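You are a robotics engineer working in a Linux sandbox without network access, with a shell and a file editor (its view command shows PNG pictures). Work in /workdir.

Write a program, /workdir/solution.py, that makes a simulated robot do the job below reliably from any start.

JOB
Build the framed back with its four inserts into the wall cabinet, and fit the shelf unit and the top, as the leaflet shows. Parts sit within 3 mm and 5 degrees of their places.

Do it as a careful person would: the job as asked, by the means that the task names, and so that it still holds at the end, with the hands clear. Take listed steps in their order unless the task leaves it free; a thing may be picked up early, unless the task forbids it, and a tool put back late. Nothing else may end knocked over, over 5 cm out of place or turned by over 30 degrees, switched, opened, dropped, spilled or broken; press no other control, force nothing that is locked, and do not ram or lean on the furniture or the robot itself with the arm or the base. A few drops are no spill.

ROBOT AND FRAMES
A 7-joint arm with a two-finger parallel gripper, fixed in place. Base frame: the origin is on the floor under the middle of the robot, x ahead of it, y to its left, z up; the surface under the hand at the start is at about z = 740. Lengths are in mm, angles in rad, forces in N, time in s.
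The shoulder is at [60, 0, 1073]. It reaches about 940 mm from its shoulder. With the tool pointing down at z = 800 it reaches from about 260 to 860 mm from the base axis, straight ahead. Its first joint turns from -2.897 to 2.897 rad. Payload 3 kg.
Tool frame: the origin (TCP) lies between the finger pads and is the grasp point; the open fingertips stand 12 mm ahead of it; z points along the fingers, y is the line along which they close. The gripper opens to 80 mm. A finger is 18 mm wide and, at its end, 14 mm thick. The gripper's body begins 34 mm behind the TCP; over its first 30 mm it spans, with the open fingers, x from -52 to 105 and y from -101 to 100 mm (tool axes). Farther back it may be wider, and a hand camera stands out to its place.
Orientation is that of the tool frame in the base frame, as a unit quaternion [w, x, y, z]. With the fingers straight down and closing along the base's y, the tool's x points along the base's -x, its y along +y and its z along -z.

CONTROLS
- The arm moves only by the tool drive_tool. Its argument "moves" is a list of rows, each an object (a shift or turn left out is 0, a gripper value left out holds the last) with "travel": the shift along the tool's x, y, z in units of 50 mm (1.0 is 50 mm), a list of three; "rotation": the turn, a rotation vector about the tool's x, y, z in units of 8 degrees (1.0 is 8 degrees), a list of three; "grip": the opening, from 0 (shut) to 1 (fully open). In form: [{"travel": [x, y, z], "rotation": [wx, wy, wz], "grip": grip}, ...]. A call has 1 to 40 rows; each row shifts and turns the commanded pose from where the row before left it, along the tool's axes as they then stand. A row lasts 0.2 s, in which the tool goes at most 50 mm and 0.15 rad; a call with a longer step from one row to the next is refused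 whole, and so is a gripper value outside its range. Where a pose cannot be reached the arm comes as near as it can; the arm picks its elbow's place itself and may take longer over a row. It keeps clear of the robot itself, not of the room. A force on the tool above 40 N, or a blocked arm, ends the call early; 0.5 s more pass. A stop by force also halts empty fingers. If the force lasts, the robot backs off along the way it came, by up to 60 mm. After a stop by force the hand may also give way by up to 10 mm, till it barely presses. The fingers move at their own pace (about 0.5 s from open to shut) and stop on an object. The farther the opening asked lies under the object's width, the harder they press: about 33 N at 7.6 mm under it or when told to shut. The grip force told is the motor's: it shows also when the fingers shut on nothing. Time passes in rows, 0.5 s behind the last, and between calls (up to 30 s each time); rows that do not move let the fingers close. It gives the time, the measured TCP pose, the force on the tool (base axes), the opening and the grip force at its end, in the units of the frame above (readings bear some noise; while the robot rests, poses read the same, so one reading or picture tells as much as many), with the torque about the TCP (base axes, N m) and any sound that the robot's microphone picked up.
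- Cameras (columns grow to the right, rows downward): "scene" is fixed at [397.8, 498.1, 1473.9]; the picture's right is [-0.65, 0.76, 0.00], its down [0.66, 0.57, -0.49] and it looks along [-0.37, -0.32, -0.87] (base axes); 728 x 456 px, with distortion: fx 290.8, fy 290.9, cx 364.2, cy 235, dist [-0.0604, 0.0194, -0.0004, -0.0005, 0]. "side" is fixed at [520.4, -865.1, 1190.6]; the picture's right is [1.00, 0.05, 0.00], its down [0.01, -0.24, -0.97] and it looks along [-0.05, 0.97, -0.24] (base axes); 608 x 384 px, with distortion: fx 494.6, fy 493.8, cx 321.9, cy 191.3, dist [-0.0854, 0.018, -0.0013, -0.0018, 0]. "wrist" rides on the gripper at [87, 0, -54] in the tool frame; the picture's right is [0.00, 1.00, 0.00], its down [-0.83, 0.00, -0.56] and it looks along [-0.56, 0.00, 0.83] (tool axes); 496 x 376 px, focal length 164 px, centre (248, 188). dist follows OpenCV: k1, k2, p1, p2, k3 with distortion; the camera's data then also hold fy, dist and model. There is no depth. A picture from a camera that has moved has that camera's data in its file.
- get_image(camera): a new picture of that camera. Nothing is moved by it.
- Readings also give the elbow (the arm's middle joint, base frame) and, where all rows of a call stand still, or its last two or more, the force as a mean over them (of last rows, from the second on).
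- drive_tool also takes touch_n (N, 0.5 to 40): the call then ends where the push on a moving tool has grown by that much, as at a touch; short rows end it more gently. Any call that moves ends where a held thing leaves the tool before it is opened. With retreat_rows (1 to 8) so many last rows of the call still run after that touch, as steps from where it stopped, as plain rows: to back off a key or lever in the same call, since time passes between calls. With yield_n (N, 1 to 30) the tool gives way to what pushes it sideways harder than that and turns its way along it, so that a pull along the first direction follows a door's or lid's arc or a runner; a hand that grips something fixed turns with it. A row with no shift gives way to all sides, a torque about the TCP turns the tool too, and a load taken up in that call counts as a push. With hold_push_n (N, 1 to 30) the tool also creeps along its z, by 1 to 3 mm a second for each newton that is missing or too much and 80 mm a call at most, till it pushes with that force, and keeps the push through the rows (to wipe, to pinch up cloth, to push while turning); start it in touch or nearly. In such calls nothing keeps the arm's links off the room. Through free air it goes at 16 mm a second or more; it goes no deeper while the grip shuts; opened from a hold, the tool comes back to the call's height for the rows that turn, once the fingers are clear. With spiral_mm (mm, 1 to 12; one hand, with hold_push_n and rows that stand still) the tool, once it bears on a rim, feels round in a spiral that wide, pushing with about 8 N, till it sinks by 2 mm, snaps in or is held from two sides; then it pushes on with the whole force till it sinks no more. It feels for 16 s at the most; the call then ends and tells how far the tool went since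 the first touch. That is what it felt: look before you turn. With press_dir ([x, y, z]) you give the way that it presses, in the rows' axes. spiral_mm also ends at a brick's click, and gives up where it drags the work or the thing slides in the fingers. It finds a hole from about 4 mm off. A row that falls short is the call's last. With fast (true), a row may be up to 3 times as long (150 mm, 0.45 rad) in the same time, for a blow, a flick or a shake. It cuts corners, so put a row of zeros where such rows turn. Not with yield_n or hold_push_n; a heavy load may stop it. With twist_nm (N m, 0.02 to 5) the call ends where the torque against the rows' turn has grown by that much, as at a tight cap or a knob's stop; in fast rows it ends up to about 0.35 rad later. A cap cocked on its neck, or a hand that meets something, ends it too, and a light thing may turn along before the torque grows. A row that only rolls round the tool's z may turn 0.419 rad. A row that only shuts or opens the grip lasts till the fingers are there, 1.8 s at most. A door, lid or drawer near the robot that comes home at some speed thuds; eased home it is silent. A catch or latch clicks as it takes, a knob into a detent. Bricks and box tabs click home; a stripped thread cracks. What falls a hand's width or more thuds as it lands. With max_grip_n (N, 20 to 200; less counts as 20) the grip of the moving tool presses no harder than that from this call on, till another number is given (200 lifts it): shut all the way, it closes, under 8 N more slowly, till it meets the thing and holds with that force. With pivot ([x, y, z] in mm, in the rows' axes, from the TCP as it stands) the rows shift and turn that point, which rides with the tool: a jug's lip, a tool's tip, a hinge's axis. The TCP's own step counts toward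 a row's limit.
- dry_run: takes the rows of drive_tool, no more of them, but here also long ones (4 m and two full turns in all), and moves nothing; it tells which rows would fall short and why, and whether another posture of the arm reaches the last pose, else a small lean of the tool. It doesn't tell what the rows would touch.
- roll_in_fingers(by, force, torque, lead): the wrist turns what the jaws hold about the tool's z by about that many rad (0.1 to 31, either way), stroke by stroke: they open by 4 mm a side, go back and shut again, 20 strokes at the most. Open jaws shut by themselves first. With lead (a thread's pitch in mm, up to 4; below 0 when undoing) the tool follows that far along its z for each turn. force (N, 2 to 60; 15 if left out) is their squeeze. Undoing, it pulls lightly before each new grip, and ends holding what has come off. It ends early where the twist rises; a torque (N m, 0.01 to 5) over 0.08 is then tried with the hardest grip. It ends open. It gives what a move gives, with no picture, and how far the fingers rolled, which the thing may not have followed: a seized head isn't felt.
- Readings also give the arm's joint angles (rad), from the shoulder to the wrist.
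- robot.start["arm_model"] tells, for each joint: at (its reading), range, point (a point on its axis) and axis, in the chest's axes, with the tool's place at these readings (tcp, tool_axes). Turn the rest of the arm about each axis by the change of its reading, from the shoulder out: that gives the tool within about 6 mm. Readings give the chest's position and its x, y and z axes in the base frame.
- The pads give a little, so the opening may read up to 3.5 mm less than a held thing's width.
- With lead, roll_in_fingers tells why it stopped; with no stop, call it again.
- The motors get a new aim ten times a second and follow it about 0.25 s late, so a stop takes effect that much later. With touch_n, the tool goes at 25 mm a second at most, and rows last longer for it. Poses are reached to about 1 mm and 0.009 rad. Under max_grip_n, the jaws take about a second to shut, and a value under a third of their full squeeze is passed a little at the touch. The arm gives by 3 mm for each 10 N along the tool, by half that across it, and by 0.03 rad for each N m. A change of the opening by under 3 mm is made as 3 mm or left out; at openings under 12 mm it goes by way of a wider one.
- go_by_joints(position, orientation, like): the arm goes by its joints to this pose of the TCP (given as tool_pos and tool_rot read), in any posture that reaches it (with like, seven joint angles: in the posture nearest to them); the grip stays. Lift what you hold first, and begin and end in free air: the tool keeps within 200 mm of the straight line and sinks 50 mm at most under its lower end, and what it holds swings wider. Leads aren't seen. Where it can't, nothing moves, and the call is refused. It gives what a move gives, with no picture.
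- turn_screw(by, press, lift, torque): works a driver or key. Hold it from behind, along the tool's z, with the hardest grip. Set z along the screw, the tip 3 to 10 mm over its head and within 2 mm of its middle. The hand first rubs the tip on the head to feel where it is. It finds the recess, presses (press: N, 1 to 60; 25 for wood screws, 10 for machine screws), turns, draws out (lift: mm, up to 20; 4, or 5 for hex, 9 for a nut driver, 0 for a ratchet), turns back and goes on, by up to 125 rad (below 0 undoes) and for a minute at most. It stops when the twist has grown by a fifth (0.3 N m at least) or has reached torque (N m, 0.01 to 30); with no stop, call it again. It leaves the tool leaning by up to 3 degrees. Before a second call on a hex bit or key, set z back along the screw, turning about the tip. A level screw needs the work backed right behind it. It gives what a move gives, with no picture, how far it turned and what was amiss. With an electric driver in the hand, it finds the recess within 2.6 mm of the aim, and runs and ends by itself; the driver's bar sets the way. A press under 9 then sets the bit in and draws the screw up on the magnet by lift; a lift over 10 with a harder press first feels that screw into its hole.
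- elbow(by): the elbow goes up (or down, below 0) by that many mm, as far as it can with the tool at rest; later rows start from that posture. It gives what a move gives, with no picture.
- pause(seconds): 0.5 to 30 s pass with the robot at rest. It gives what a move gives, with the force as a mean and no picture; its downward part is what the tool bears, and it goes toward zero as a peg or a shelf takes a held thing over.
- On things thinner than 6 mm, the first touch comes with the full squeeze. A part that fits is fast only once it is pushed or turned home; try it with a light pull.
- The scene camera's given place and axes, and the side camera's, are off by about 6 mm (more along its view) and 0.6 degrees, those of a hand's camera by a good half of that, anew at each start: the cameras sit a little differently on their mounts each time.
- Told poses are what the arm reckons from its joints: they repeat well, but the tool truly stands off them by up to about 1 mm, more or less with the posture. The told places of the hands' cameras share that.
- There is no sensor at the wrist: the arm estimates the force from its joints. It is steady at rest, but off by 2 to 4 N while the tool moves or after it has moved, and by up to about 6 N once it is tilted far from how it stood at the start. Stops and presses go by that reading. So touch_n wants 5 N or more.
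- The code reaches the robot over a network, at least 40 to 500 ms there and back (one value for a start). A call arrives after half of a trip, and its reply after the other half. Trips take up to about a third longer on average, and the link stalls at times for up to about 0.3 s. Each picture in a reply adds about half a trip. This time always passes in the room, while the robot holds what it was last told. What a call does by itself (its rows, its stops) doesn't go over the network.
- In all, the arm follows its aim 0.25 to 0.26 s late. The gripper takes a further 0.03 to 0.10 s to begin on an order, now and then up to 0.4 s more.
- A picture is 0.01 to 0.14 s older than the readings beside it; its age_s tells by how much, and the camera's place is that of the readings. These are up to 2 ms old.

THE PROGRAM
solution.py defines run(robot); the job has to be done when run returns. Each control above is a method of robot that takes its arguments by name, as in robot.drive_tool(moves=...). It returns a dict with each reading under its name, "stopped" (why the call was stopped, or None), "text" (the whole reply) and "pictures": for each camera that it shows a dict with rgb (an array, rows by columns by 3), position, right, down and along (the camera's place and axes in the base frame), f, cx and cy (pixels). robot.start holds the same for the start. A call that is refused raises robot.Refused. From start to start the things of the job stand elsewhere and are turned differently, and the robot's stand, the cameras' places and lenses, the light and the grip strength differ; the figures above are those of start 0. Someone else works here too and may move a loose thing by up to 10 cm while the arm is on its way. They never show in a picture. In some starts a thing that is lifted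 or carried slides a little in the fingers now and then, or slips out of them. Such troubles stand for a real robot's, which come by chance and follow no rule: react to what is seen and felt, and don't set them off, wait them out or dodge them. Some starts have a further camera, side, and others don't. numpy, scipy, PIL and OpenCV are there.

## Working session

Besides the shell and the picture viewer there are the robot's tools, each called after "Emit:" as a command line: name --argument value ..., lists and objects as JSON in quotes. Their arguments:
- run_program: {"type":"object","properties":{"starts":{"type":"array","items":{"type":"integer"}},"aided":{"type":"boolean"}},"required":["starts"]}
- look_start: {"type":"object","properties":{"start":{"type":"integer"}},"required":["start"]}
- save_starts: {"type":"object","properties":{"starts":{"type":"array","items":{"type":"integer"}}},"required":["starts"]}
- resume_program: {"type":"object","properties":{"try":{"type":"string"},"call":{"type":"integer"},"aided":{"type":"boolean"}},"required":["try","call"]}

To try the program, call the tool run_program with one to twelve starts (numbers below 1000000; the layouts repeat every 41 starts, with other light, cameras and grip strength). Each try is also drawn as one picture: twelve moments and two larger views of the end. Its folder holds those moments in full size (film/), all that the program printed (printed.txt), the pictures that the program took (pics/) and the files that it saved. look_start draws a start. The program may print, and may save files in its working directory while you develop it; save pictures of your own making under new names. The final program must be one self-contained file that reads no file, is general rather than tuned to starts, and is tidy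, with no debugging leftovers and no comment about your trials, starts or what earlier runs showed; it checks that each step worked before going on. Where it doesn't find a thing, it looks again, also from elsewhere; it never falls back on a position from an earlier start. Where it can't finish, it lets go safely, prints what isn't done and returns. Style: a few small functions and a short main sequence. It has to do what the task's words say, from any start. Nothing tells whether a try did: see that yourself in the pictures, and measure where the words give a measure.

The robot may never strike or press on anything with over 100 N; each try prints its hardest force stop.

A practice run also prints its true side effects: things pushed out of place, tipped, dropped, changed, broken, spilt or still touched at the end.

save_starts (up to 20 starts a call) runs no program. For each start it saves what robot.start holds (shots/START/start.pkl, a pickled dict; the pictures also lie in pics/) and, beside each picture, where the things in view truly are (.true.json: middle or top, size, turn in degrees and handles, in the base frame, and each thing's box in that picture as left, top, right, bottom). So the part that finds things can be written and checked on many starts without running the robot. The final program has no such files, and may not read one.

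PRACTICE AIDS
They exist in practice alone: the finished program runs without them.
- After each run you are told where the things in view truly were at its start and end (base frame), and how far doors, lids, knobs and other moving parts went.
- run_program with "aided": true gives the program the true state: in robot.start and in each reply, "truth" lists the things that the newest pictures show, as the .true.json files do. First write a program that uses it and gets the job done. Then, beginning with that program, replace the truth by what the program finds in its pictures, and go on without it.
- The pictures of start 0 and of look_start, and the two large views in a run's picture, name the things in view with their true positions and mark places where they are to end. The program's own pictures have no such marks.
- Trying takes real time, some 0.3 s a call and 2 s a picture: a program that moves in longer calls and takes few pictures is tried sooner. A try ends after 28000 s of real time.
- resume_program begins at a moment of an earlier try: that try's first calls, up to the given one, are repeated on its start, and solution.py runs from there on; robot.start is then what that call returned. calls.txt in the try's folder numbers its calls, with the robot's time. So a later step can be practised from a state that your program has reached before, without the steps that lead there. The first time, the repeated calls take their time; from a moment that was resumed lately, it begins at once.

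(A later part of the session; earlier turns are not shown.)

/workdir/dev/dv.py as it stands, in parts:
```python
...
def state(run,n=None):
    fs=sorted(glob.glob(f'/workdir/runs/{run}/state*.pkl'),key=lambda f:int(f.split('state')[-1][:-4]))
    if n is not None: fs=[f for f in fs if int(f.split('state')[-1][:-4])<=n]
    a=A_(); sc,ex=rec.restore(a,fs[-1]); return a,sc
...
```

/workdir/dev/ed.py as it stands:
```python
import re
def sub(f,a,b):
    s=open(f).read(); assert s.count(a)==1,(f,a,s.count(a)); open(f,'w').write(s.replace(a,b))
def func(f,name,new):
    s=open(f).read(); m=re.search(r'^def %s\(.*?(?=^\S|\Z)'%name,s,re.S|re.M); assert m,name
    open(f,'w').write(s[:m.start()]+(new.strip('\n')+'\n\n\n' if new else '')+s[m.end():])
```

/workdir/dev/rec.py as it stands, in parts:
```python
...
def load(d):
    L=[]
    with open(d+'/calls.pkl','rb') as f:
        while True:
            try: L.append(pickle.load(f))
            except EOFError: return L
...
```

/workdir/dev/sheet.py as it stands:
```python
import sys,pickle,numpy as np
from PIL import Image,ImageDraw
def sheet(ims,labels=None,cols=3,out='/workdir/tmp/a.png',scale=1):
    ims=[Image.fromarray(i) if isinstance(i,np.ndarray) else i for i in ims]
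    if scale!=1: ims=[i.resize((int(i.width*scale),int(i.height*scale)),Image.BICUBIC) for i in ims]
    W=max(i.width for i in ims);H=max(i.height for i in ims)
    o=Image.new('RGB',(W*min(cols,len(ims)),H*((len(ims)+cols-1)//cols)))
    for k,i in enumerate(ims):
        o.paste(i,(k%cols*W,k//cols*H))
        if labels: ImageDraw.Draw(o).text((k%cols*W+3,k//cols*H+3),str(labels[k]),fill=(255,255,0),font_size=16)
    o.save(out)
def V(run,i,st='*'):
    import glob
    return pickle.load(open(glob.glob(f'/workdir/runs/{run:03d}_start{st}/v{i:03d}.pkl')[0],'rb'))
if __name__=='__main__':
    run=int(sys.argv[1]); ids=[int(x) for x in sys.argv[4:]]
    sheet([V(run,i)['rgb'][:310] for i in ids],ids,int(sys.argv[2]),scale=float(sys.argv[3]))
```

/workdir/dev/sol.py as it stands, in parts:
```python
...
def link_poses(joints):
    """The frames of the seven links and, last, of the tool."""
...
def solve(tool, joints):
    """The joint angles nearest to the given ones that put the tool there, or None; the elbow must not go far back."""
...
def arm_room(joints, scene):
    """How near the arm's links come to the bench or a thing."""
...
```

```bash
cd /workdir/dev && cat > t101.py <<'E'
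from dv import *
for run,a,b in (('036_start326',194,209),('036_start299',118,135),('036_start299',412,424),('031_start4',445,456)):
    L=rec.load('/workdir/runs/'+run); print(run); q=None
    _,sc=state(run,a)
    for n in range(a,b):
        name,kw,r=L[n]
        if not isinstance(r,dict) or name in('pause','get_image'): continue
        qa=np.array(r['joint angles']); T=link_poses(qa)[-1]
        q=qa if name=='go_by_joints' or q is None else solve(T,q)
        print(' ',n,name[:5],np.round(r['tool_pos']),'like',np.round(kw['like'],2) if 'like' in kw else '', 'act',qa,'room %.0f'%arm_room(qa,sc),'pred',q,'room %.0f'%arm_room(q,sc))
E
python3 t101.py; sed -n '/#112 /,/#135 /p' ../runs/036_start299/log.txt | grep -v '#' | cut -c1-150;  sed -n '/#405 /,/#426 /p' ../runs/036_start299/log.txt | grep -v '#' | cut -c1-150
```

```text
036_start326
  194 drive [361. 564. 956.] like  act [ 1.38  0.41 -0.33  1.83  0.16  0.92 -2.95] room 106 pred [ 1.38  0.41 -0.33  1.83  0.16  0.92 -2.95] room 106
  195 go_by [385. 540. 936.] like [ 1.4   0.43 -0.41  1.88  0.22  0.88 -3.04] act [ 1.33  0.42 -0.33  1.88  0.17  0.87 -3.01] room 75 pred [ 1.33  0.42 -0.33  1.88  0.17  0.87 -3.01] room 75
  196 drive [385. 540. 836.] like  act [ 1.29  0.59 -0.27  1.9   0.24  0.68 -3.05] room 15 pred [ 1.3   0.59 -0.28  1.9   0.25  0.68 -3.06] room 15
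  199 drive [385. 540. 816.] like  act [ 1.28  0.63 -0.26  1.89  0.25  0.65 -3.06] room 15 pred [ 1.29  0.63 -0.27  1.89  0.26  0.65 -3.06] room 15
  202 drive [385. 540. 802.] like  act [ 1.26  0.66 -0.24  1.89  0.26  0.63 -3.06] room 15 pred [ 1.28  0.66 -0.26  1.88  0.27  0.63 -3.07] room 15
  203 drive [385. 539. 791.] like  act [ 1.28  0.69 -0.25  1.88  0.28  0.61 -3.08] room 13 pred [ 1.28  0.69 -0.25  1.88  0.28  0.61 -3.08] room 13
  206 drive [385. 540. 783.] like  act [ 1.27  0.7  -0.25  1.87  0.28  0.6  -3.08] room 7 pred [ 1.27  0.7  -0.25  1.87  0.28  0.6  -3.08] room 7
  207 drive [385. 539. 780.] like  act [ 1.27  0.71 -0.24  1.87  0.28  0.6  -3.08] room 5 pred [ 1.27  0.71 -0.25  1.87  0.29  0.6  -3.08] room 5
  208 drive [385. 547. 774.] like  act [ 1.26  0.73 -0.22  1.86  0.28  0.56 -3.08] room 2 pred [ 1.27  0.73 -0.23  1.86  0.29  0.57 -3.09] room 3
036_start299
  118 drive [319. 321. 785.] like  act [ 0.88  0.3   0.03  2.56 -0.99  0.46 -0.65] room 1 pred [ 0.88  0.3   0.03  2.56 -0.99  0.46 -0.65] room 1
  119 drive [324. 325. 784.] like  act [ 0.87  0.32  0.04  2.54 -0.93  0.48 -0.66] room 2 pred [ 0.87  0.32  0.04  2.54 -0.93  0.48 -0.66] room 2
  120 drive [326. 330. 784.] like  act [ 0.87  0.33  0.05  2.52 -0.92  0.49 -0.67] room -0 pred [ 0.87  0.33  0.05  2.52 -0.92  0.49 -0.67] room -0
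  123 drive [326. 330. 784.] like  act [ 0.87  0.33  0.05  2.52 -0.93  0.48 -0.66] room 0 pred [ 0.87  0.33  0.05  2.52 -0.92  0.48 -0.66] room 0
  124 drive [326. 330. 773.] like  act [ 0.88  0.36  0.04  2.51 -0.96  0.46 -0.63] room -2 pred [ 0.88  0.36  0.03  2.51 -0.96  0.46 -0.63] room -2
  127 drive [326. 330. 772.] like  act [ 0.88  0.36  0.03  2.51 -0.97  0.46 -0.62] room -3 pred [ 0.88  0.36  0.03  2.51 -0.97  0.46 -0.62] room -3
  128 drive [326. 330. 772.] like  act [ 0.88  0.37  0.03  2.51 -0.97  0.47 -0.62] room -3 pred [ 0.89  0.37  0.03  2.51 -0.97  0.46 -0.62] room -3
  129 drive [326. 330. 772.] like  act [ 0.88  0.37  0.04  2.5  -0.96  0.47 -0.62] room -4 pred [ 0.89  0.37  0.03  2.51 -0.96  0.47 -0.63] room -4
  132 drive [326. 330. 779.] like  act [ 0.88  0.34  0.04  2.51 -0.95  0.49 -0.63] room -3 pred [ 0.89  0.34  0.04  2.51 -0.95  0.49 -0.64] room -3
  133 drive [325. 332. 784.] like  act [ 0.9   0.34  0.05  2.51 -0.95  0.53 -0.61] room -10 pred [ 0.9   0.33  0.04  2.51 -0.95  0.53 -0.62] room -10
  134 drive [325. 332. 784.] like  act [ 0.9   0.33  0.05  2.51 -0.95  0.53 -0.62] room -9 pred [ 0.9   0.33  0.04  2.51 -0.95  0.52 -0.62] room -9
036_start299
  413 drive [278. 575. 817.] like  act [ 1.51  0.6  -0.31  1.96  0.3   0.63  0.23] room 17 pred [ 1.51  0.6  -0.31  1.96  0.3   0.63  0.23] room 17
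  416 drive [278. 574. 803.] like  act [ 1.5   0.63 -0.3   1.95  0.31  0.61  0.22] room 16 pred [ 1.51  0.63 -0.3   1.95  0.32  0.61  0.22] room 16
  417 drive [278. 575. 792.] like  act [ 1.49  0.66 -0.29  1.94  0.32  0.59  0.21] room 17 pred [ 1.5   0.66 -0.29  1.94  0.32  0.59  0.21] room 17
  420 drive [278. 575. 784.] like  act [ 1.49  0.67 -0.28  1.94  0.33  0.58  0.21] room 11 pred [ 1.49  0.68 -0.28  1.94  0.33  0.58  0.21] room 12
  421 drive [278. 575. 781.] like  act [ 1.49  0.68 -0.28  1.93  0.33  0.57  0.21] room 10 pred [ 1.49  0.68 -0.28  1.93  0.33  0.57  0.2 ] room 10
  422 drive [278. 576. 766.] like  act [ 1.48  0.71 -0.26  1.92  0.33  0.55  0.21] room 3 pred [ 1.49  0.72 -0.27  1.92  0.34  0.55  0.2 ] room 3
031_start4
  447 go_by [ 263.  628. 1060.] like [ 1.26  0.35  0.    1.62 -0.    1.17 -1.22] act [ 1.22  0.35  0.04  1.61 -0.02  1.18 -1.21] room 181 pred [ 1.22  0.35  0.04  1.61 -0.02  1.18 -1.21] room 181
  450 drive [ 263.  628. 1060.] like  act [ 1.22  0.35  0.04  1.61 -0.02  1.18 -1.21] room 181 pred [ 1.22  0.35  0.04  1.61 -0.02  1.18 -1.21] room 181
  451 go_by [291. 712. 940.] like [ 1.26  0.77 -0.    1.25  0.    1.12  0.47] act [ 1.25  0.78  0.01  1.24 -0.01  1.13  0.47] room 89 pred [ 1.25  0.78  0.01  1.24 -0.01  1.13  0.47] room 89
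  452 drive [291. 712. 860.] like  act [ 1.25  0.88  0.01  1.27 -0.01  1.    0.47] room 26 pred [ 1.25  0.88  0.01  1.27 -0.01  1.    0.47] room 26
  453 drive [290. 712. 803.] like  act [ 1.24  0.98  0.02  1.26 -0.01  0.91  0.48] room 9 pred [ 1.25  0.98  0.01  1.26 -0.    0.91  0.47] room 9
  454 drive [318. 721. 794.] like  act [ 1.21  1.05  0.02  1.16 -0.02  0.92  0.44] room 3 pred [ 1.22  1.05  0.01  1.16 -0.    0.92  0.43] room 3
  455 drive [318. 720. 872.] like  act [ 1.21  0.91  0.03  1.19 -0.02  1.02  0.44] room 45 pred [ 1.22  0.91  0.01  1.19 -0.    1.02  0.43] room 45
   fit bottom rail 0.92 [ 0.   -0.17  0.    0.01  0.01 -0.08] 0.92 [ 0.   -0.18 -0.15  0.01  0.35 -0.09]
   fit carcass 0.94 [ 0.33 -0.34  0.07  0.    0.   -0.12] 0.94 [ 0.34 -0.34  0.11  0.    0.   -0.13]
   fit bottom rail 0.85 [ 0.    0.15 -0.02  0.    0.01  0.06] 0.85 [ 0.    0.14 -0.23  0.    0.46  0.05]
   fit carcass 0.95 [-0.79  0.86 -0.1   0.    0.   -0.06] 0.95 [-0.8   0.91 -0.13 -0.   -0.   -0.07]
   at [ -2. -10.  15.   0.   0.   3.] [ -2.39 -10.02  14.88   0.2    0.09   3.08] 
   at [  1.5 -10.   15.    0.    0.    3. ] [ 1.02 -8.88 15.02  0.24 -0.01  3.08] 
   at [ 1.5 -4.  15.   0.   0.   0. ] [ 2.52 -4.57 14.73 -0.1   0.16 -0.04] 
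   at [ 0.5  0.5 15.   0.   0.   0. ] [ 0.25  0.62 14.48 -0.16  0.26  0.06] 
   fit bottom rail 0.90 [ 0.   -0.02 -0.06  0.01 -0.02  0.  ] 0.90 [ 0.   -0.01  0.04  0.01 -0.46  0.02]
   fit carcass 0.97 [ 0.24  0.01 -0.04 -0.   -0.   -0.03] 0.97 [ 0.25  0.03 -0.05 -0.   -0.   -0.04]
   end [ 0.07  0.51 14.44 -0.08  0.3   0.1 ] left 15.2
   at [ 0.  0. 14.  0.  0.  0.] [ 0.11  0.55 14.38 -0.02  0.21  0.12] 
   at [0. 0. 2. 0. 0. 0.] [-0.16  0.43  2.85  0.13  0.51  0.04] 
   fit bottom rail 0.86 [ 0.    0.02 -0.03  0.01 -0.02  0.  ] 0.88 [ 0.    0.04  0.32  0.01 -1.07  0.02]
   fit carcass 0.97 [-0.17  0.06  0.15  0.   -0.    0.  ] 0.97 [-0.17  0.06  0.16  0.   -0.    0.  ]
   end [-0.02  0.47  2.55  0.06  0.55  0.11] left 4.0
   at [ 0.  0. -3.  0.  0.  0.] [0.04 0.29 1.82 0.06 0.38 0.03] STOP
   at [ 0.  0. -3.  0.  0.  0.] [ 0.11  0.48  1.85 -0.1   0.09  0.11] STOP
   fit bottom rail 0.82 [ 0.   -0.   -0.02  0.   -0.02 -0.  ] 0.88 [ 0.    0.03  0.57  0.01 -1.86  0.01]
   fit carcass 0.97 [0.12 0.02 0.09 0.   0.   0.  ] 0.97 [0.13 0.02 0.09 0.   0.   0.  ]
   end [-0.77  0.52  1.6  -0.02  2.02  0.09] left 6.7
   RETRY
   at [-1.    0.4  13.75  0.    0.    0.  ] [-1.74  1.28 14.29  0.04 -0.28 -0.27] 
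   at [-1.    0.4  10.75  0.    0.    0.  ] [-1.81  1.11 14.35 -0.07 -0.17  0.08] STOP
   fit bottom rail 0.91 [ 0.   -0.05 -0.01  0.01 -0.01 -0.02] 0.91 [ 0.   -0.05  0.01  0.01 -0.11 -0.02]
   fit carcass 0.97 [-1.11  2.36 -0.1   0.    0.   -0.1 ] 0.97 [-1.11  2.46 -0.18  0.    0.   -0.15]
   end [ 0.62  0.1  14.42  0.03 -0.12  0.18] left 14.7
   RETRY
   at [ 0.   -1.5  21.74  0.    0.    0.  ] [ 1.08 -1.84 21.78 -0.02 -0.27  0.06] 
   at [ 0.   -1.5  18.74  0.    0.    0.  ] [ 0.56 -2.15 19.28 -0.02 -0.27  0.06] 
   at [ 0.   -1.5  13.75  0.    0.    0.  ] [ 0.85 -1.26 14.48 -0.02 -0.27  0.06] 
   at [ 0.   -1.5  10.75  0.    0.    0.  ] [-0.5  -1.25 13.7   0.17 -0.08 -0.01] STOP
   fit bottom rail 0.91 [ 0.   -0.   -0.03  0.01 -0.01 -0.01] 0.91 [ 0.    0.    0.1   0.01 -0.32 -0.  ]
   fit carcass 0.97 [-1.14  0.07 -0.06  0.    0.   -0.2 ] 0.97 [-1.14  0.11 -0.09  0.    0.   -0.23]
   end [ 0.57 -0.41 13.62  0.13 -0.04  0.24] left 13.7
   RETRY
   at [ 2.5  -0.3  20.73  0.    0.    0.  ] [ 2.2   0.11 21.15  0.06 -0.1   0.16] 
   at [ 2.5  -0.3  17.73  0.    0.    0.  ] [ 3.16 -0.72 17.86  0.02 -0.14 -0.21] 
   at [ 2.5  -0.3  10.75  0.    0.    0.  ] [ 1.06 -0.28 11.57 -0.03  0.08 -0.34] STOP
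   at [ 2.5 -0.3 -3.   0.   0.   0. ] [ 1.27 -0.36 12.15  0.16 -0.11 -0.34] STOP
   at [ 2.5 -0.3 -3.   0.   0.   0. ] [ 0.64  0.24 10.6   0.16  0.01 -0.56] STOP
   fit bottom rail 0.83 [ 0.    0.02  0.08 -0.    0.03  0.04] 0.89 [ 0.   -0.02  0.95  0.01  0.99 -0.02]
   fit carcass 0.98 [ 0.4  -1.2   0.92  0.    0.   -0.51] 0.98 [ 0.43 -1.19  0.96  0.   -0.   -0.6 ]
   end [ 0.9   0.37 11.71  0.09 -0.84  0.04] left 13.8
   RETRY
   at [-2.5   0.   20.85  0.    0.    0.  ] [ 0.45 -0.46 20.63 -0.2  -0.22  0.28] 
   at [-2.5   0.   17.85  0.    0.    0.  ] [-2.06  0.24 18.63 -0.25 -0.22  0.53] 
   at [-2.5   0.   10.75  0.    0.    0.  ] [-1.9   0.47 18.43 -0.22 -0.21  0.42] STOP
   fit bottom rail 0.40 [ 0.   -0.69  0.03  0.03  0.01 -0.15] 0.97 [ -0.    -0.02 -20.53  -0.     0.49  -0.46]
   fit carcass 0.96 [-1.17  1.03 -0.72  0.    0.   -0.04] 0.96 [-1.19  1.11 -0.79 -0.    0.   -0.06]
   end [ 0.05 -0.36 -1.21 -0.08 -0.59 -0.  ] left 0.3
   travel 31 2 [20, 0]
   seen 0.90 [ 0.07 -0.18  0.14  0.02 -0.03 -0.01] [ 0.64 -0.96  0.54  0.   -0.01 -0.05]
== state 165
STEP 1 stile
   hold stile 5.9 [  12.    0. -143.    0.  -12.    0.] [0. 0. 0. 0. 0. 0.]
   travel 40 3 [0, 0]
   watch [('carcass', 0.85), ('top', 0.88), ('top rail', 0.96)]
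   far fit 0.87 [ 0.2  -0.21 -0.34  0.22 -0.   -0.17]
   near fit 0.86 [ 0.16 -0.08 -0.27  0.04  0.03 -0.  ]
   gripped 12.0 [ 0.03  0.49 -0.76  0.31  0.13  0.19]
   travel 28 2 [0, 0]
   slip [-0.25 -0.4 ] 0.53 0.53 +0.00
   held [-0.   -0.16  0.    0.17  0.   -0.  ]
   fit carcass 0.83 [-0.14 -0.86  0.33 -0.    0.    0.06] 0.84 [-0.16 -0.96  0.5  -0.    0.    0.04]
   slip [-0.25  0.  ] 0.45 0.60 -0.00
   held [ 0.    0.06 -0.    0.04 -0.    0.01]
   fit carcass 0.94 [-0.2   0.65 -0.28  0.   -0.    0.02] 0.93 [-0.48  0.8  -0.33 -0.    0.   -0.07]
   at [ 3.  0. 18.  0.  0.  0.] [ 2.75 -0.77 18.95 -0.08  0.17  0.2 ] 
   at [ 3.  0. 15.  0.  0.  0.] [ 2.35  0.46 15.75 -0.08  0.17  0.2 ] 
   at [3. 0. 7. 0. 0. 0.] [ 3.29  0.33  7.77 -0.12  0.28  0.21] 
   held [-0.    0.03 -0.    0.01  0.   -0.  ]
   fit carcass 0.94 [-0.24  0.23  0.16  0.    0.   -0.01] 0.94 [-0.33  0.26  0.16 -0.    0.   -0.04]
   end [ 3.54  0.51  7.82 -0.09  0.32  0.18] left 7.9
   at [-1.  0.  7.  0.  0.  0.] [-0.71  0.6   7.37 -0.06  0.06  0.1 ] 
   at [-0.5  0.  -3.   0.   0.   0. ] [-0.89 -0.18  0.4  -0.24  0.24  0.23] 
   held [-0.    0.2  -0.    0.04  0.    0.  ]
   fit carcass 0.94 [-0.09  0.15 -0.05 -0.    0.    0.02] 0.95 [-0.16  0.21 -0.08 -0.    0.    0.01]
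   end [-0.96 -0.03  0.48 -0.14  0.33  0.19] left 0.6
   travel 31 2 [0, 0]
   seen 0.60 [-0.26  0.15  0.03  0.04 -0.03  0.  ] [ 1.27 -0.58  0.84  0.   -0.   -0.1 ]
== state 204
STEP 2 stile
   hold stile 3.1 [  12.    0. -143.    0.  -12.    0.] [0. 0. 0. 0. 0. 0.]
   travel 28 2 [0, 0]
   watch [('middle rail', 0.95), ('top rail', 0.98)]
   far fit 0.90 [ 1.12 -0.48  0.58  0.14  0.01  0.17]
   near fit 0.89 [-0.11  0.15  0.3   0.06 -0.01 -0.05]
   gripped 12.0 [-0.06  0.16 -0.16  0.21 -0.09  0.22]
   travel 40 3 [0, 0]
   slip [0. 0.] 0.60 0.63 -0.00
   held [ 0.    0.06  0.    0.14 -0.   -0.  ]
   fit carcass 0.79 [ 0.82 -0.78  0.32  0.   -0.   -0.13] 0.79 [ 0.9  -0.72  0.34  0.   -0.   -0.19]
   slip [0.  0.4] 0.56 0.58 -0.00
   held [-0.    0.02 -0.    0.1   0.   -0.02]
   fit carcass 0.93 [-0.44  0.28  0.25  0.   -0.   -0.04] 0.91 [-0.49  0.42  0.27  0.   -0.   -0.09]
   at [-3.  0. 18.  0.  0.  0.] [-2.36  0.05 17.72 -0.08 -0.15  0.08] 
   at [-3.  0. 15.  0.  0.  0.] [-2.54  0.3  14.4  -0.11 -0.04 -0.03] 
   at [-3.  0.  7.  0.  0.  0.] [-3.18  0.27  7.5  -0.11 -0.04 -0.03] 
   held [ 0.    0.23 -0.    0.1  -0.   -0.02]
   fit carcass 0.93 [ 0.41 -0.15 -0.02  0.   -0.    0.06] 0.90 [ 0.44 -0.23 -0.08  0.   -0.    0.1 ]
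   end [-3.9   0.24  7.6   0.02  0.04 -0.05] left 7.6
   at [1. 0. 7. 0. 0. 0.] [ 0.37  0.62  7.42 -0.01 -0.04 -0.11] 
   at [ 0.5  0.  -3.   0.   0.   0. ] [ 0.28  0.27  0.22 -0.01 -0.04 -0.11] STOP
   held [ 0.   -0.16  0.   -0.06 -0.   -0.03]
   fit carcass 0.94 [ 0.11  0.03 -0.01  0.   -0.    0.07] 0.87 [ 0.18  0.02 -0.08  0.   -0.    0.08]
   end [ 0.   -0.08  0.22 -0.06  0.02 -0.13] left 0.2
   travel 40 2 [20, 0]
   seen 0.65 [-0.51  0.54  0.02  0.25 -0.04  0.01] [ 0.02 -0.53 -0.64  0.   -0.    0.11]
== state 244
STEP 3 muntin
   hold muntin 2.5 [  -0.      0.    -60.     18.82    0.   -179.01] [0. 0. 0. 0. 0. 0.]
   travel 40 3 [0, 0]
   watch [('middle rail', 0.97), ('top rail', 0.98)]
   far fit 0.84 [ 0.44  0.15 -0.2  -0.01  0.02 -0.13]
   near fit 0.80 [-0.15 -0.03 -0.25  0.01  0.03  0.04]
   gripped 12.0 [-0.25  0.16 -0.29 -0.1  -0.06  0.16]
   travel 40 3 [0, 0]
   slip [ 0.  -0.4] 0.58 0.66 -0.00
   held [-0.    0.38  0.   -0.06  0.    0.11]
   fit carcass 0.83 [ 0.41  0.23 -0.53 -0.    0.    0.12] 0.81 [ 0.51  0.19 -0.79 -0.    0.    0.13]
   slip [0.5 0.2] 0.52 0.52 +0.00
   held [-0.   -0.18 -0.   -0.11  0.    0.  ]
   fit carcass 0.97 [-0.58  0.38 -0.27  0.    0.    0.  ] 0.97 [-0.59  0.4  -0.3   0.    0.   -0.  ]
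   at [ 0.  0. 18.  0.  0.  0.] [-0.52  0.27 18.12 -0.07  0.23  0.06] 
   at [ 0.  0. 15.  0.  0.  0.] [-0.44  0.47 15.22 -0.07  0.23  0.06] 
   at [ 0.  0. -3.  0.  0.  0.] [-0.37  0.38  3.52 -0.07  0.23  0.06] STOP
   at [ 0.  0. -3.  0.  0.  0.] [ 0.06  0.46  0.42  0.13 -0.31  0.04] STOP
   held [-0.    0.02  0.    0.03  0.   -0.  ]
   fit carcass 0.96 [-0.19  0.02 -0.1   0.    0.   -0.03] 0.96 [-0.17  0.04 -0.11  0.    0.   -0.03]
   end [ 0.15  0.43  0.52  0.09 -0.17  0.08] left 0.6
   travel 40 2 [0, 0]
   seen 0.67 [-0.12  0.11  0.05  0.01 -0.03 -0.  ] [ 0.83 -0.76  0.66  0.   -0.01 -0.02]
== state 282
STEP 4 insert
   hold insert 3.6 [ 15.   0. -46.   0. -12.   0.] [0. 0. 0. 0. 0. 0.]
   travel 40 3 [0, 0]
   watch [('top', 0.84), ('shelf unit', 0.92)]
   far fit 0.89 [ 1.01 -0.06  0.09  0.06 -0.03  0.15]
   near fit 0.82 [ 0.06 -0.1  -0.04  0.06 -0.02  0.02]
   gripped 4.3 [ 0.21  0.31  0.3   0.04 -0.12 -0.08]
   travel 40 3 [0, 0]
   slip [ 0.  -0.4] 0.54 0.67 -0.00
   held [ 0.    0.19  0.    0.28 -0.    0.01]
   fit carcass 0.90 [ 0.1  -0.41  0.19 -0.    0.   -0.02] 0.90 [ 0.14 -0.47  0.24 -0.    0.   -0.01]
   slip [ 0.75 -1.2 ] 0.53 0.73 +0.00
   held [-0.    0.27 -0.    0.07  0.   -0.06]
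   fit carcass 0.96 [-0.13  0.27 -0.12 -0.    0.    0.  ] 0.96 [-0.14  0.29 -0.14 -0.    0.    0.01]
   at [  2.   0. 157.   0.   0.   0.] [  1.93   0.31 156.56   0.02   0.26   0.08] 
   at [  2.   0. 154.   0.   0.   0.] [  1.73   0.41 153.96   0.01   0.25  -0.02] 
   at [  2.   0. 145.   0.   0.   0.] [  2.44   1.03 147.64   0.14   0.92   0.03] 
   slip [ 0.25 -2.6 ] 0.42 0.79 +0.02
   held [-0.   -0.22  0.    0.02 -0.    0.07]
   fit carcass 0.95 [-0.02 -0.29  0.1  -0.    0.   -0.01] 0.95 [ 0.04 -0.27  0.1  -0.    0.    0.02]
   end [  2.15   1.58 147.24   0.2    0.9    0.03] left 148.1
   RETRY
   at [  2.    -0.9  155.15   0.     0.     0.  ] [  1.77  -1.07 154.96  -0.01   0.25   0.06] 
< truncated lines 195-242 >
... [ 0.74  0.4  78.79  0.03 -0.03  0.07] 
   at [ 1.  0. 70.  0.  0.  0.] [ 0.62  0.54 69.59  0.03 -0.03  0.07] 
   held [-0.    0.2  -0.    0.13  0.   -0.03]
   fit carcass 0.88 [-0.68  0.31 -0.18  0.    0.    0.02] 0.89 [-0.69  0.33 -0.21  0.    0.    0.02]
   end [ 1.22  0.98 69.84  0.21  0.09  0.08] left 69.9
   at [ 1.  0. 59.  0.  0.  0.] [ 0.9   0.06 58.67  0.16 -0.03  0.16] 
   held [-0.    0.33 -0.    0.33  0.    0.  ]
   fit carcass 0.97 [-0.01 -0.06  0.19 -0.   -0.   -0.01] 0.97 [-0.03 -0.06  0.23 -0.   -0.   -0.01]
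   end [ 0.93  0.61 58.65  0.55  0.1   0.1 ] left 58.8
   at [ 0.  0. 13.  0.  0.  0.] [ 0.28 -0.3  12.89  0.02 -0.08  0.17] 
   at [ 0.  0. 10.  0.  0.  0.] [ 0.5  -0.28 10.49  0.01 -0.08  0.03] 
   at [ 0.  0. -3.  0.  0.  0.] [ 0.19  0.36 -0.41  0.01 -0.08  0.03] STOP
   held [ 0. -0.  0. -0. -0. -0.]
   fit carcass 0.95 [-0.18  0.2  -0.09 -0.   -0.   -0.01] 0.95 [-0.18  0.2  -0.08 -0.   -0.   -0.02]
   end [ 0.3   0.46 -0.36  0.05  0.05  0.11] left -0.3
   travel 38 3 [20, 0]
   seen 0.55 [-0.35 -0.9   1.19  0.16 -0.08 -0.01] [ 0.91 -0.38 -0.13  0.   -0.01 -0.02]
== state 390
STEP 6 middle rail
   shift middle rail 12.7 [-50.   0. -25.   0.   0.   0.] [0. 0. 0. 0. 0. 0.] [  0.02 -35.     0.7   -0.    -0.09   0.  ] None
   travel 31 3 [0, 60]
   travel 32 2 [60, 80]
   watch [('carcass', 0.93), ('top', 0.86), ('middle rail', 0.96), ('top rail', 0.97)]
   far fit 0.95 [-0.49  0.6   0.85  0.02 -0.04  0.18]
   near fit 0.94 [-0.02 -0.03  0.12  0.02  0.01 -0.01]
   gripped 11.5 [ 0.09 -0.56 -0.38  0.    0.05  0.09]
   travel 33 2 [80, 100]
   fit middle rail 0.92 [-0.   -0.43 -0.23  0.02 -0.05 -0.2 ] 0.93 [ 0.   -0.44 -0.44  0.01 -0.02 -0.2 ]
   fit middle rail 0.93 [-0.   -0.01 -0.1   0.   -0.01 -0.02] 0.93 [ 0.   -0.01 -0.27  0.    0.14 -0.02]
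   at [ 0.  0. 18.  0.  0.  0.] [-0.23 -0.25 18.19  0.05  0.04 -0.14] 
   at [ 0.  0. 15.  0.  0.  0.] [-0.33 -0.05 15.09  0.05  0.04 -0.14] 
   at [ 0.  0. -3.  0.  0.  0.] [-0.87  1.23  0.08  0.    0.15 -0.15] STOP
   fit middle rail 0.93 [-0.   -0.01 -0.01  0.    0.01 -0.02] 0.93 [ 0.   -0.01 -0.23  0.    0.27 -0.02]
   end [-0.67  1.29  0.09  0.16  0.17 -0.15] left 0.1
   hold middle rail 7.8 [-25.   0. -25.   0.  24.   0.] [0. 0. 0. 0. 0. 0.]
   travel 28 2 [80, 0]
   travel 27 2 [0, 80]
   watch [('carcass', 0.88), ('top', 0.86), ('top rail', 0.97), ('middle rail', 0.97)]
   far fit 0.96 [ 0.16  0.38 -0.1  -0.01 -0.02  0.04]
   near fit 0.94 [-0.17 -0.14  0.02 -0.01 -0.07  0.01]
   gripped 11.7 [ 0.53  0.13 -0.49 -0.1  -0.1  -0.03]
   travel 34 3 [80, 0]
   fit middle rail 0.89 [ 0.   -0.42  0.05  0.    0.01 -0.14] 0.88 [ 0.   -0.41  0.15  0.01  0.2  -0.14]
   fit carcass 0.82 [ 0.06 -0.72 -0.14 -0.   -0.   -0.01] 0.82 [ 0.07 -0.74 -0.13 -0.   -0.   -0.01]
   fit middle rail 0.90 [ 0.    0.    0.03 -0.    0.   -0.01] 0.89 [ 0.    0.02  0.24 -0.   -0.04  0.  ]
   fit carcass 0.84 [ 0.12 -0.07 -0.    0.   -0.    0.03] 0.84 [ 0.13 -0.07 -0.03  0.   -0.    0.04]
   fit middle rail 0.87 [ 0.    0.02  0.    0.   -0.   -0.24] 0.88 [ 0.    0.    0.07  0.   -0.07 -0.25]
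   fit carcass 0.95 [ 0.16  0.2   0.19  0.   -0.    0.11] 0.95 [ 0.19  0.19  0.28  0.   -0.    0.13]
   thread 81.1 [-0.64  0.48 72.62 -0.12  0.18 -0.42] left 73.0
   at [ 0.  0. 55.  0.  0.  0.] [ 0.02  0.64 54.87 -0.18  0.06 -0.01] 
   fit middle rail 0.88 [ 0.   -0.04  0.02  0.    0.   -0.02] 0.88 [ 0.   -0.04  0.13  0.   -0.09 -0.02]
   fit carcass 0.97 [-0.36  0.39  0.1   0.   -0.   -0.04] 0.97 [-0.43  0.44  0.2   0.   -0.   -0.06]
   end [ 0.38  0.55 54.94 -0.15  0.2   0.06] left 55.4
   at [ 0.  0. 18.  0.  0.  0.] [ 0.12  0.85 17.94 -0.11  0.21 -0.01] 
   at [ 0.  0. 15.  0.  0.  0.] [-0.1   0.65 15.14 -0.11  0.21 -0.01] 
   at [ 0.  0. -3.  0.  0.  0.] [ 0.18  0.47  0.14 -0.11  0.21 -0.01] STOP
   fit middle rail 0.89 [0.   0.01 0.02 0.   0.   0.03] 0.89 [ 0.   -0.01  0.1   0.   -0.01  0.02]
   fit carcass 0.95 [ 0.01 -0.08  0.12  0.    0.   -0.05] 0.95 [-0.05 -0.12  0.26  0.    0.   -0.08]
   end [ 0.36 -0.1   0.17 -0.13  0.3   0.11] left 0.8
   travel 40 3 [0, 0]
   seen 0.94 [ 0.08  0.06 -0.22  0.03 -0.07 -0.01] [ 1.29  0.15 -0.24  0.   -0.01 -0.08]
== state 481
STEP 7 shelf unit
   hold shelf unit 0.0 [ 67.   0. -88.  -0.   0. -90.] [0. 0. 0. 0. 0. 0.]
   travel 38 2 [0, 0]
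   watch [('carcass', 0.89), ('top', 0.94), ('shelf unit', 0.93)]
   far fit 0.93 [-0.22  0.02 -0.85  0.    0.04  0.05]
   near fit 0.90 [ 0.05  0.05 -0.09  0.    0.01  0.06]
   gripped 9.9 [ 0.27  0.34  0.1   0.14  0.19 -0.07]
   travel 35 3 [0, 0]
   fit shelf unit 0.73 [-0.16 -0.65  0.4   0.15  0.23 -0.05] 0.74 [-0.21 -0.7   0.47  0.17  0.25 -0.02]
   fit carcass 0.85 [ 0.95 -0.26 -0.52 -0.    0.   -0.07] 0.84 [ 0.97 -0.25 -0.54 -0.    0.   -0.08]
   fit shelf unit 0.93 [ 0.14  0.11 -0.05  0.13 -0.03 -0.05] 0.93 [ 0.26  0.2  -0.19  0.1  -0.08 -0.09]
   fit carcass 0.81 [-0.44  0.69  0.11  0.   -0.   -0.03] 0.83 [-0.5   0.77  0.12  0.   -0.   -0.07]
   at [ 0.  0. 11.  0.  0.  0.] [ 0.03  0.4  11.57  0.11  0.1   0.14] 
   at [0. 0. 8. 0. 0. 0.] [-0.39  0.42  7.97  0.11  0.1   0.14] 
   at [ 0.  0. -3.  0.  0.  0.] [ 0.09  0.17 -0.23  0.11  0.1   0.14] STOP
   fit shelf unit 0.94 [-0.03 -0.07 -0.1  -0.04 -0.11 -0.01] 0.94 [-0.01 -0.08 -0.26  0.03 -0.22 -0.02]
   fit carcass 0.76 [-0.12 -0.01 -0.14  0.    0.    0.05] 0.76 [-0.11 -0.01 -0.17  0.    0.    0.06]
   end [ 0.12  0.24 -0.19  0.21  0.1   0.11] left 0.1
   travel 36 2 [0, 0]
   seen 0.93 [-0.46  0.19 -0.25  0.09 -0.1  -0.03] [ 1.16 -0.95  0.27  0.   -0.   -0.07]
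== state 514
STEP 8 muntin
   hold muntin 0.0 [  -0.    0.  -54.   -0.   -0. -180.] [0. 0. 0. 0. 0. 0.]
   travel 40 3 [0, 0]
   watch [('top rail', 0.95)]
   far fit 0.78 [-0.53 -0.05  0.02 -0.01  0.    0.08]
   near fit 0.84 [ 0.09  0.12  0.1  -0.02 -0.01  0.04]
   gripped 12.0 [-0.39  0.12 -0.03 -0.03 -0.01  0.12]
   travel 40 3 [0, 0]
   slip [-0.25  0.6 ] 0.59 0.66 +0.03
   held [ 0.    0.18  0.   -0.43 -0.   -0.01]
   fit carcass 0.93 [ 0.41 -0.73 -0.49 -0.    0.   -0.06] 0.93 [ 0.45 -0.75 -0.61 -0.    0.   -0.06]
   slip [-0.25  0.6 ] 0.59 0.62 +0.03
   held [-0.   -0.14 -0.   -0.14 -0.    0.02]
   fit carcass 0.96 [0.07 0.17 0.08 0.   0.   0.04] 0.96 [0.1  0.16 0.14 0.   0.   0.05]
   at [ 0.  0. 18.  0.  0.  0.] [ 0.21 -0.39 17.42  0.01 -0.16 -0.13] 
   at [ 0.  0. 15.  0.  0.  0.] [ 0.08 -0.1  14.72  0.01 -0.16 -0.13] 
   at [ 0.  0. -3.  0.  0.  0.] [-0.06  0.81  0.12  0.01 -0.16 -0.13] STOP
   held [-0.   -0.08 -0.   -0.06 -0.    0.05]
   fit carcass 0.94 [0.08 0.18 0.07 0.   0.   0.03] 0.94 [0.09 0.19 0.13 0.   0.   0.04]
   end [-0.05  0.61  0.05 -0.03 -0.05 -0.06] left 0.1
   travel 40 2 [0, 0]
   seen 0.71 [ 0.17  0.16 -0.03  0.01 -0.07 -0.01] [ 0.49 -0.84  0.49  0.   -0.01 -0.08]
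== state 550
STEP 9 insert
   hold insert 1.3 [ -0.   0. -46.   0.   0.   0.] [0. 0. 0. 0. 0. 0.]
   travel 40 3 [0, 0]
   watch [('carcass', 0.8), ('top', 0.87)]
   far fit 0.90 [ 0.32  0.39 -0.39  0.05 -0.    0.02]
   near fit 0.83 [-0.09 -0.22 -0.18 -0.07 -0.02 -0.01]
   gripped 4.3 [ 0.26  0.17 -0.44 -0.28 -0.03  0.09]
   travel 40 3 [0, 0]
   slip [0.25 0.  ] 0.54 0.70 -0.00
   held [-0.    0.09  0.    0.46  0.    0.07]
   fit carcass 0.93 [-0.29 -0.2   0.42 -0.    0.   -0.04] 0.94 [-0.26 -0.34  0.55  0.    0.   -0.07]
   slip [ 0.75 -0.2 ] 0.67 0.75 +0.00
   held [-0.    0.25 -0.    0.26 -0.   -0.04]
   fit carcass 0.97 [ 0.29 -0.04 -0.13 -0.    0.    0.01] 0.96 [ 0.46 -0.15 -0.03 -0.    0.    0.04]
   at [-0.5  0.  82.   0.   0.   0. ] [-0.02  0.4  82.52 -0.22  0.04 -0.36] 
   at [-0.5  0.  79.   0.   0.   0. ] [-0.66 -0.69 79.32 -0.22  0.04 -0.36] 
   at [-0.5  0.  70.   0.   0.   0. ] [-0.87  0.31 70.32 -0.22  0.04 -0.36] 
   held [ 0.   -0.   -0.    0.01 -0.   -0.01]
   fit carcass 0.96 [-0.09  0.17  0.23  0.   -0.    0.03] 0.96 [-0.03  0.13  0.26  0.   -0.    0.05]
   end [-0.83  0.36 70.29 -0.13  0.18 -0.27] left 70.5
   at [-0.5  0.  59.   0.   0.   0. ] [-0.85  0.28 59.49 -0.22  0.04 -0.41] 
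   held [ 0.    0.03 -0.   -0.   -0.   -0.  ]
   fit carcass 0.97 [ 0.14 -0.37 -0.07  0.   -0.    0.05] 0.96 [ 0.08 -0.31 -0.1   0.   -0.    0.03]
   end [-1.29  0.47 59.76 -0.14  0.19 -0.32] left 60.0
   at [ 0.  0. 13.  0.  0.  0.] [-0.11  0.23 13.06 -0.26  0.15  0.16] 
   at [ 0.  0. 10.  0.  0.  0.] [-0.34 -0.11  9.36 -0.26  0.15  0.16] 
   at [ 0.  0. -3.  0.  0.  0.] [-0.37  0.92 -1.14 -0.14 -0.18  0.16] 
   held [ 0.   -1.   -0.    0.15 -0.    0.38]
   fit carcass 0.93 [ 0.03  0.32  0.05  0.   -0.    0.02] 0.93 [-0.15  0.53 -0.05 -0.    0.   -0.02]
   end [-0.2   1.7  -1.19 -0.17 -0.09  0.55] left -1.1
   travel 40 2 [0, 0]
   seen 0.49 [ 0.33  0.12  0.03 -0.01  0.02 -0.01] [ 0.45 -0.64  0.38  0.   -0.   -0.13]
== state 594
STEP 10 insert
   hold insert 0.0 [ -0.   0. -46.   0.   0.   0.] [0. 0. 0. 0. 0. 0.]
   travel 40 3 [0, 0]
   watch [('carcass', 0.82), ('top', 0.91)]
   far fit 0.90 [ 0.03  0.22 -0.08  0.08 -0.02  0.03]
   near fit 0.84 [ 0.36 -0.07  0.49  0.05  0.01  0.02]
   gripped 4.3 [ 0.22 -0.16 -0.51 -0.21  0.13  0.14]
   travel 40 3 [0, 0]
   slip [-0.25  0.  ] 0.60 0.43 +0.00
   held [ 0.    0.28  0.    0.29 -0.   -0.03]
   fit carcass 0.95 [-0.72  0.08  0.43  0.    0.   -0.12] 0.93 [-0.95  0.21  0.67  0.    0.   -0.17]
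   slip [ 0.  -0.2] 0.68 0.68 -0.00
   held [ 0.   -0.54  0.   -0.5  -0.    0.06]
   fit carcass 0.96 [-0.2   0.19  0.    0.    0.   -0.1 ] 0.96 [-0.26  0.23  0.04  0.    0.   -0.13]
   at [ 0.5  0.  82.   0.   0.   0. ] [ 0.38  0.14 82.36 -0.22 -0.02  0.12] 
   at [ 0.5  0.  79.   0.   0.   0. ] [ 0.38  0.14 79.36 -0.22 -0.02  0.12] 
   at [ 0.5  0.  70.   0.   0.   0. ] [ 0.32  0.2  69.16 -0.22 -0.02  0.12] 
   held [ 0.    0.03 -0.    0.1  -0.   -0.03]
   fit carcass 0.92 [ 0.4  -0.32 -0.67 -0.    0.    0.08] 0.93 [ 0.49 -0.37 -0.74  0.    0.    0.11]
   end [-0.3   0.25 70.03 -0.04  0.14  0.01] left 70.2
   at [ 0.5  0.  59.   0.   0.   0. ] [ 0.56 -0.52 58.43 -0.12 -0.02 -0.1 ] 
   held [ 0.    0.04 -0.    0.13 -0.    0.03]
   fit carcass 0.95 [-0.06 -0.02  0.49 -0.   -0.   -0.01] 0.95 [-0.1  -0.    0.53 -0.   -0.   -0.01]
   end [ 0.33 -0.34 58.24  0.1   0.14  0.07] left 58.4
   at [ 0.  0. 13.  0.  0.  0.] [ 0.02  0.2  13.24  0.01 -0.02  0.05] 
   at [ 0.  0. 10.  0.  0.  0.] [ 0.03  0.19 10.24  0.01 -0.02  0.05] 
   at [ 0.  0. -3.  0.  0.  0.] [-0.1   0.78 -0.86  0.14  0.28  0.05] 
   held [-0.    0.54  0.   -0.06 -0.   -0.2 ]
   fit carcass 0.92 [-0.31  0.15  0.01  0.    0.    0.05] 0.92 [-0.37  0.13  0.15  0.   -0.    0.06]
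   end [ 0.15  1.35 -0.87  0.08  0.33 -0.16] left -0.5
   travel 40 2 [0, 0]
   seen 0.35 [-0.12 -0.26  0.58  0.05  0.03  0.01] [ 1.15 -0.13 -0.35  0.   -0.01 -0.07]
== state 638
STEP 11 top rail
   hold top rail 2.8 [  25.    0.  -25.   -0.   -0. -180.] [0. 0. 0. 0. 0. 0.]
   travel 33 3 [0, 80]
   travel 30 3 [80, 0]
   watch [('carcass', 0.84), ('top rail', 0.97)]
   far fit 0.96 [ 0.21  1.28 -0.02  0.05 -0.02  0.04]
   near fit 0.98 [ 0.02  0.03 -0.01  0.05  0.    0.01]
   gripped 11.8 [-0.16  0.42 -0.43  0.13 -0.26  0.03]
   travel 31 3 [0, 0]
   fit top rail 0.92 [ 0.    0.57 -0.02 -0.02  0.   -0.2 ] 0.92 [ 0.    0.59 -0.54 -0.01 -0.38 -0.22]
   fit carcass 0.95 [ 0.76 -0.26 -0.44 -0.   -0.   -0.07] 0.95 [ 1.22 -0.68 -0.17 -0.    0.    0.03]
   fit top rail 0.93 [-0.    0.04  0.04  0.   -0.02 -0.05] 0.93 [ 0.    0.05 -0.31 -0.   -0.4  -0.06]
   at [ -2. -10.  15.   0.   0.   3.] [-2.17 -9.73 15.39  0.2  -0.07  2.97] 
   at [  1.5 -10.   15.    0.    0.    3. ] [  0.71 -10.37  15.14   0.16   0.04   2.97] 
   at [ 1.5 -4.  15.   0.   0.   0. ] [ 1.16 -4.19 15.03 -0.21  0.02  0.04] 
   at [ 0.5  0.5 15.   0.   0.   0. ] [ 1.17  1.04 14.74 -0.31 -0.02  0.29] 
   fit top rail 0.93 [-0.   -0.01 -0.03 -0.    0.01 -0.07] 0.93 [ 0.   -0.   -0.41  0.   -0.24 -0.07]
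   end [ 1.1   1.08 14.64 -0.19  0.15  0.27] left 15.0
   at [ 0.  0. 14.  0.  0.  0.] [ 0.21  0.71 14.5  -0.21  0.03  0.12] 
   at [0. 0. 6. 0. 0. 0.] [-0.05 -0.13  6.   -0.21  0.03 -0.03] 
   fit top rail 0.95 [-0.   -0.02 -0.03 -0.    0.01  0.05] 0.95 [ 0.   -0.01 -0.41 -0.   -0.22  0.05]
   end [-0.03  0.    6.01 -0.13  0.15  0.08] left 6.4
   at [ 0.  0. -3.  0.  0.  0.] [ 0.61  0.56  0.41 -0.17 -0.07  0.03] STOP
   fit top rail 0.92 [-0.    0.01 -0.01 -0.    0.   -0.03] 0.92 [ 0.    0.02 -0.28 -0.   -0.19 -0.04]
   end [ 0.5   0.54  0.36 -0.1   0.    0.06] left 0.4
   travel 40 2 [0, 0]
   seen 0.75 [-0.43 -0.57  0.26 -0.06 -0.27 -0.15] [ 0.82 -0.52  0.32  0.   -0.    0.22]
== state 686
STEP 12 top
   hold top 0.6 [  -0.  -46.  -28.   -0.   -0. -180.] [0. 0. 0. 0. 0. 0.]
   travel 40 2 [0, 0]
   watch [('carcass', 0.96), ('top', 0.97)]
   far fit 0.97 [-1.02 -0.04 -0.43 -0.16  0.15  0.07]
   near fit 0.93 [ 0.04  0.18  0.12 -0.08 -0.01  0.06]
   gripped 12.0 [0.22 0.54 0.72 0.17 0.24 0.02]
   travel 32 2 [0, 0]
! dropped top at [491.64 480.62 976.67] home [522.87 504.81 758.43]
   travel 40 2 [0, 0]
   travel 40 2 [0, 0]
   travel 40 2 [0, 0]
   watch [('carcass', 0.91)]
    top 0 0.78 1.43 [494. 486. 759.] [ 0. -0.  1.]
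    top 0 0.78 1.72 [494. 486. 759.] [-0.  0.  1.]
! found again top [ -0.08 -33.44   0.02   0.26  -0.04  -0.2 ] [-0.  0.  1.]
   hold top 9.4 [  50.  -46.  -32.   -0.   -0. -180.] [0. 0. 0. 0. 0. 0.]
   travel 40 2 [0, 0]
   watch [('carcass', 0.91), ('top', 0.95)]
   far fit 0.95 [-0.04  0.59  0.02 -0.09 -0.03  0.08]
   near fit 0.91 [ 0.09  0.13  0.24 -0.09  0.01  0.02]
   gripped 12.0 [-0.07  0.27  0.48  0.07 -0.14 -0.15]
   travel 37 2 [0, 0]
   fit top 0.90 [ 0.34  0.38 -0.42 -0.2   0.04 -0.27] 0.90 [ 0.36  0.41 -0.47 -0.21  0.01 -0.29]
   glimpse True [ 0.04 -0.19  0.13  0.    0.    0.1 ]
   fit top 0.96 [-0.01 -0.01  0.26 -0.1   0.14 -0.01] 0.96 [-0.02 -0.02  0.28 -0.1   0.15 -0.  ]
   at [ 0.  0. 15.  0.  0.  0.] [-0.24 -0.46 15.05 -0.13 -0.   -0.1 ] 
   at [ 0.  0. 12.  0.  0.  0.] [ 0.92 -0.45 11.7  -0.24 -0.04 -0.1 ] 
   at [ 0.  0. -3.  0.  0.  0.] [ 0.24  0.16 -0.1  -0.26 -0.3   0.01] STOP
   fit top 0.96 [-0.   -0.    0.15  0.14  0.15  0.  ] 0.96 [-0.   -0.01  0.17  0.14  0.16  0.01]
   end [ 0.12  0.35  0.14 -0.1  -0.01  0.06] left 0.3
   travel 38 2 [0, 0]
   seen 0.69 [-0.72 -0.39  0.59  0.11 -0.17 -0.12] [ 0.63 -0.7  -0.01  0.   -0.    0.22]
== state 740
! end
real 1611 s, waiting 1315 s, 740 calls
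   gripped 11.5 [ 0.09 -0.56 -0.38  0.    0.05  0.09]
   travel 33 2 [80, 100]
   fit middle rail 0.92 [-0.   -0.43 -0.23  0.02 -0.05 -0.2 ] 0.93 [ 0.   -0.44 -0.44  0.01 -0.02 -0.2 ]
   fit middle rail 0.93 [-0.   -0.01 -0.1   0.   -0.01 -0.02] 0.93 [ 0.   -0.01 -0.27  0.    0.14 -0.02]
   at [ 0.  0. 18.  0.  0.  0.] [-0.23 -0.25 18.19  0.05  0.04 -0.14] 
   at [ 0.  0. 15.  0.  0.  0.] [-0.33 -0.05 15.09  0.05  0.04 -0.14] 
   at [ 0.  0. -3.  0.  0.  0.] [-0.87  1.23  0.08  0.    0.15 -0.15] STOP
   fit middle rail 0.93 [-0.   -0.01 -0.01  0.    0.01 -0.02] 0.93 [ 0.   -0.01 -0.23  0.    0.27 -0.02]
   end [-0.67  1.29  0.09  0.16  0.17 -0.15] left 0.1
```

```bash
cd /workdir/dev && cat t14.py; cat top.py | head -40; cat ../tmp/hdr.py
```

```text
from dv import *
import io,contextlib
SH={v:k for k,v in NAMES.items()}
def scene_of(st):
    sc=[Thing(SH[n],T) for n,T in pickle.load(open(f'/workdir/tmp/scene{st}.pkl','rb'))]
    for t in sc:
        if t.shape in FLAT:
            T=t.pose; t.carrier=[r for r in sc if r.shape is (INSERT_RACK if t.shape is INSERT else POST_RACK)][0]; t.pose=T
    return sc+[Thing(FURNITURE,first(POST_RACK,sc).pose)]
def fake_shift(arm,plan,scene):
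    global out
    part,*plan=plan
    out+=' [%s%s%d,%d,%d%s]'%(part.name[0]+part.name[-1],'G' if plan[2] is None else 'D' if plan[2]<1 else 'C',*offset(part.pose,plan[1].pose)[[0,1,5]].round(),'r' if abs(plan[0].lean[1,2])>.01 else 'P' if not plan[0].width else ''); part.pose=plan[1].pose; return True
sol.shift=fake_shift
if __name__=='__main__':
  for st in map(int,sys.argv[1:]):
    if not os.path.exists(f'/workdir/tmp/scene{st}.pkl'): continue
    scene=scene_of(st); out=f'{st:2d}:'; t0=time.time()
    for sh,seats in FRAME+FILLING:
      for _ in seats:
        fr=open_seats(sh,seats,scene)
        if len(riders(scene[0],scene))==3: make_room(None,FILLING,scene); out+=' |'
        part,h=choose_part(sh,fr,scene); o=without(part,scene); seat=fr[0]
        if not h and not part.carrier and (p:=choose_shift(part,fr,scene,scene)): fake_shift(None,p,scene); part,h=choose_part(sh,fr,scene)
        h=h or choose_hold(part,fr,o,28)
        if h: seat=h.seat; out+=' %2.0f%s'%(h.cost,'r' if abs(h.lean[1,2])>.01 else 'y' if h.lean[1,3] else '')
        else: out+=' ---'
        part.carrier,part.place=scene[0],seat.place
    print(out,'%.0fs'%(time.time()-t0),flush=True)
from t14 import *
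def plan_view(scene,hands=(),s=0.5):
    im=np.full((int(1250*s),int(1100*s),3),40,'u1')
    px=lambda P:np.c_[(P[:,0]+100)*s,(1000-P[:,1])*s].round().astype('i4')
    B=[(apply(t.pose,list(itertools.product(*b))),t) for t in scene for b in t.shape.hull]
    for C,t in sorted(B,key=lambda c:c[0][:,2].max()):
        h=C[:,2].max()-BENCH; cv2.fillConvexPoly(im,cv2.convexHull(px(C)),(int(90+min(h,200)*.8),int(160-min(h,200)*.5),70))
    for T,op in hands:
        for b in hand(op).hull: cv2.polylines(im,[cv2.convexHull(px(apply(T,list(itertools.product(*b)))))],True,(120,200,255))
    cv2.circle(im,tuple(px(SHOULDER[None])[0]),int(796*s),(255,255,255)); cv2.circle(im,tuple(px(SHOULDER[None])[0]),5,(255,255,255))
    return im
if __name__=='__main__':
    S=list(map(int,sys.argv[1:])); sheet([plan_view(scene_of(s),s=.42) for s in S],S,4)
import sys; sys.path.insert(0,'/workdir/dev')
import ed
sub=lambda f,*a: ed.sub(f'/workdir/src/{f}.py',*a); func=lambda f,*a: ed.func(f'/workdir/src/{f}.py',*a)
```

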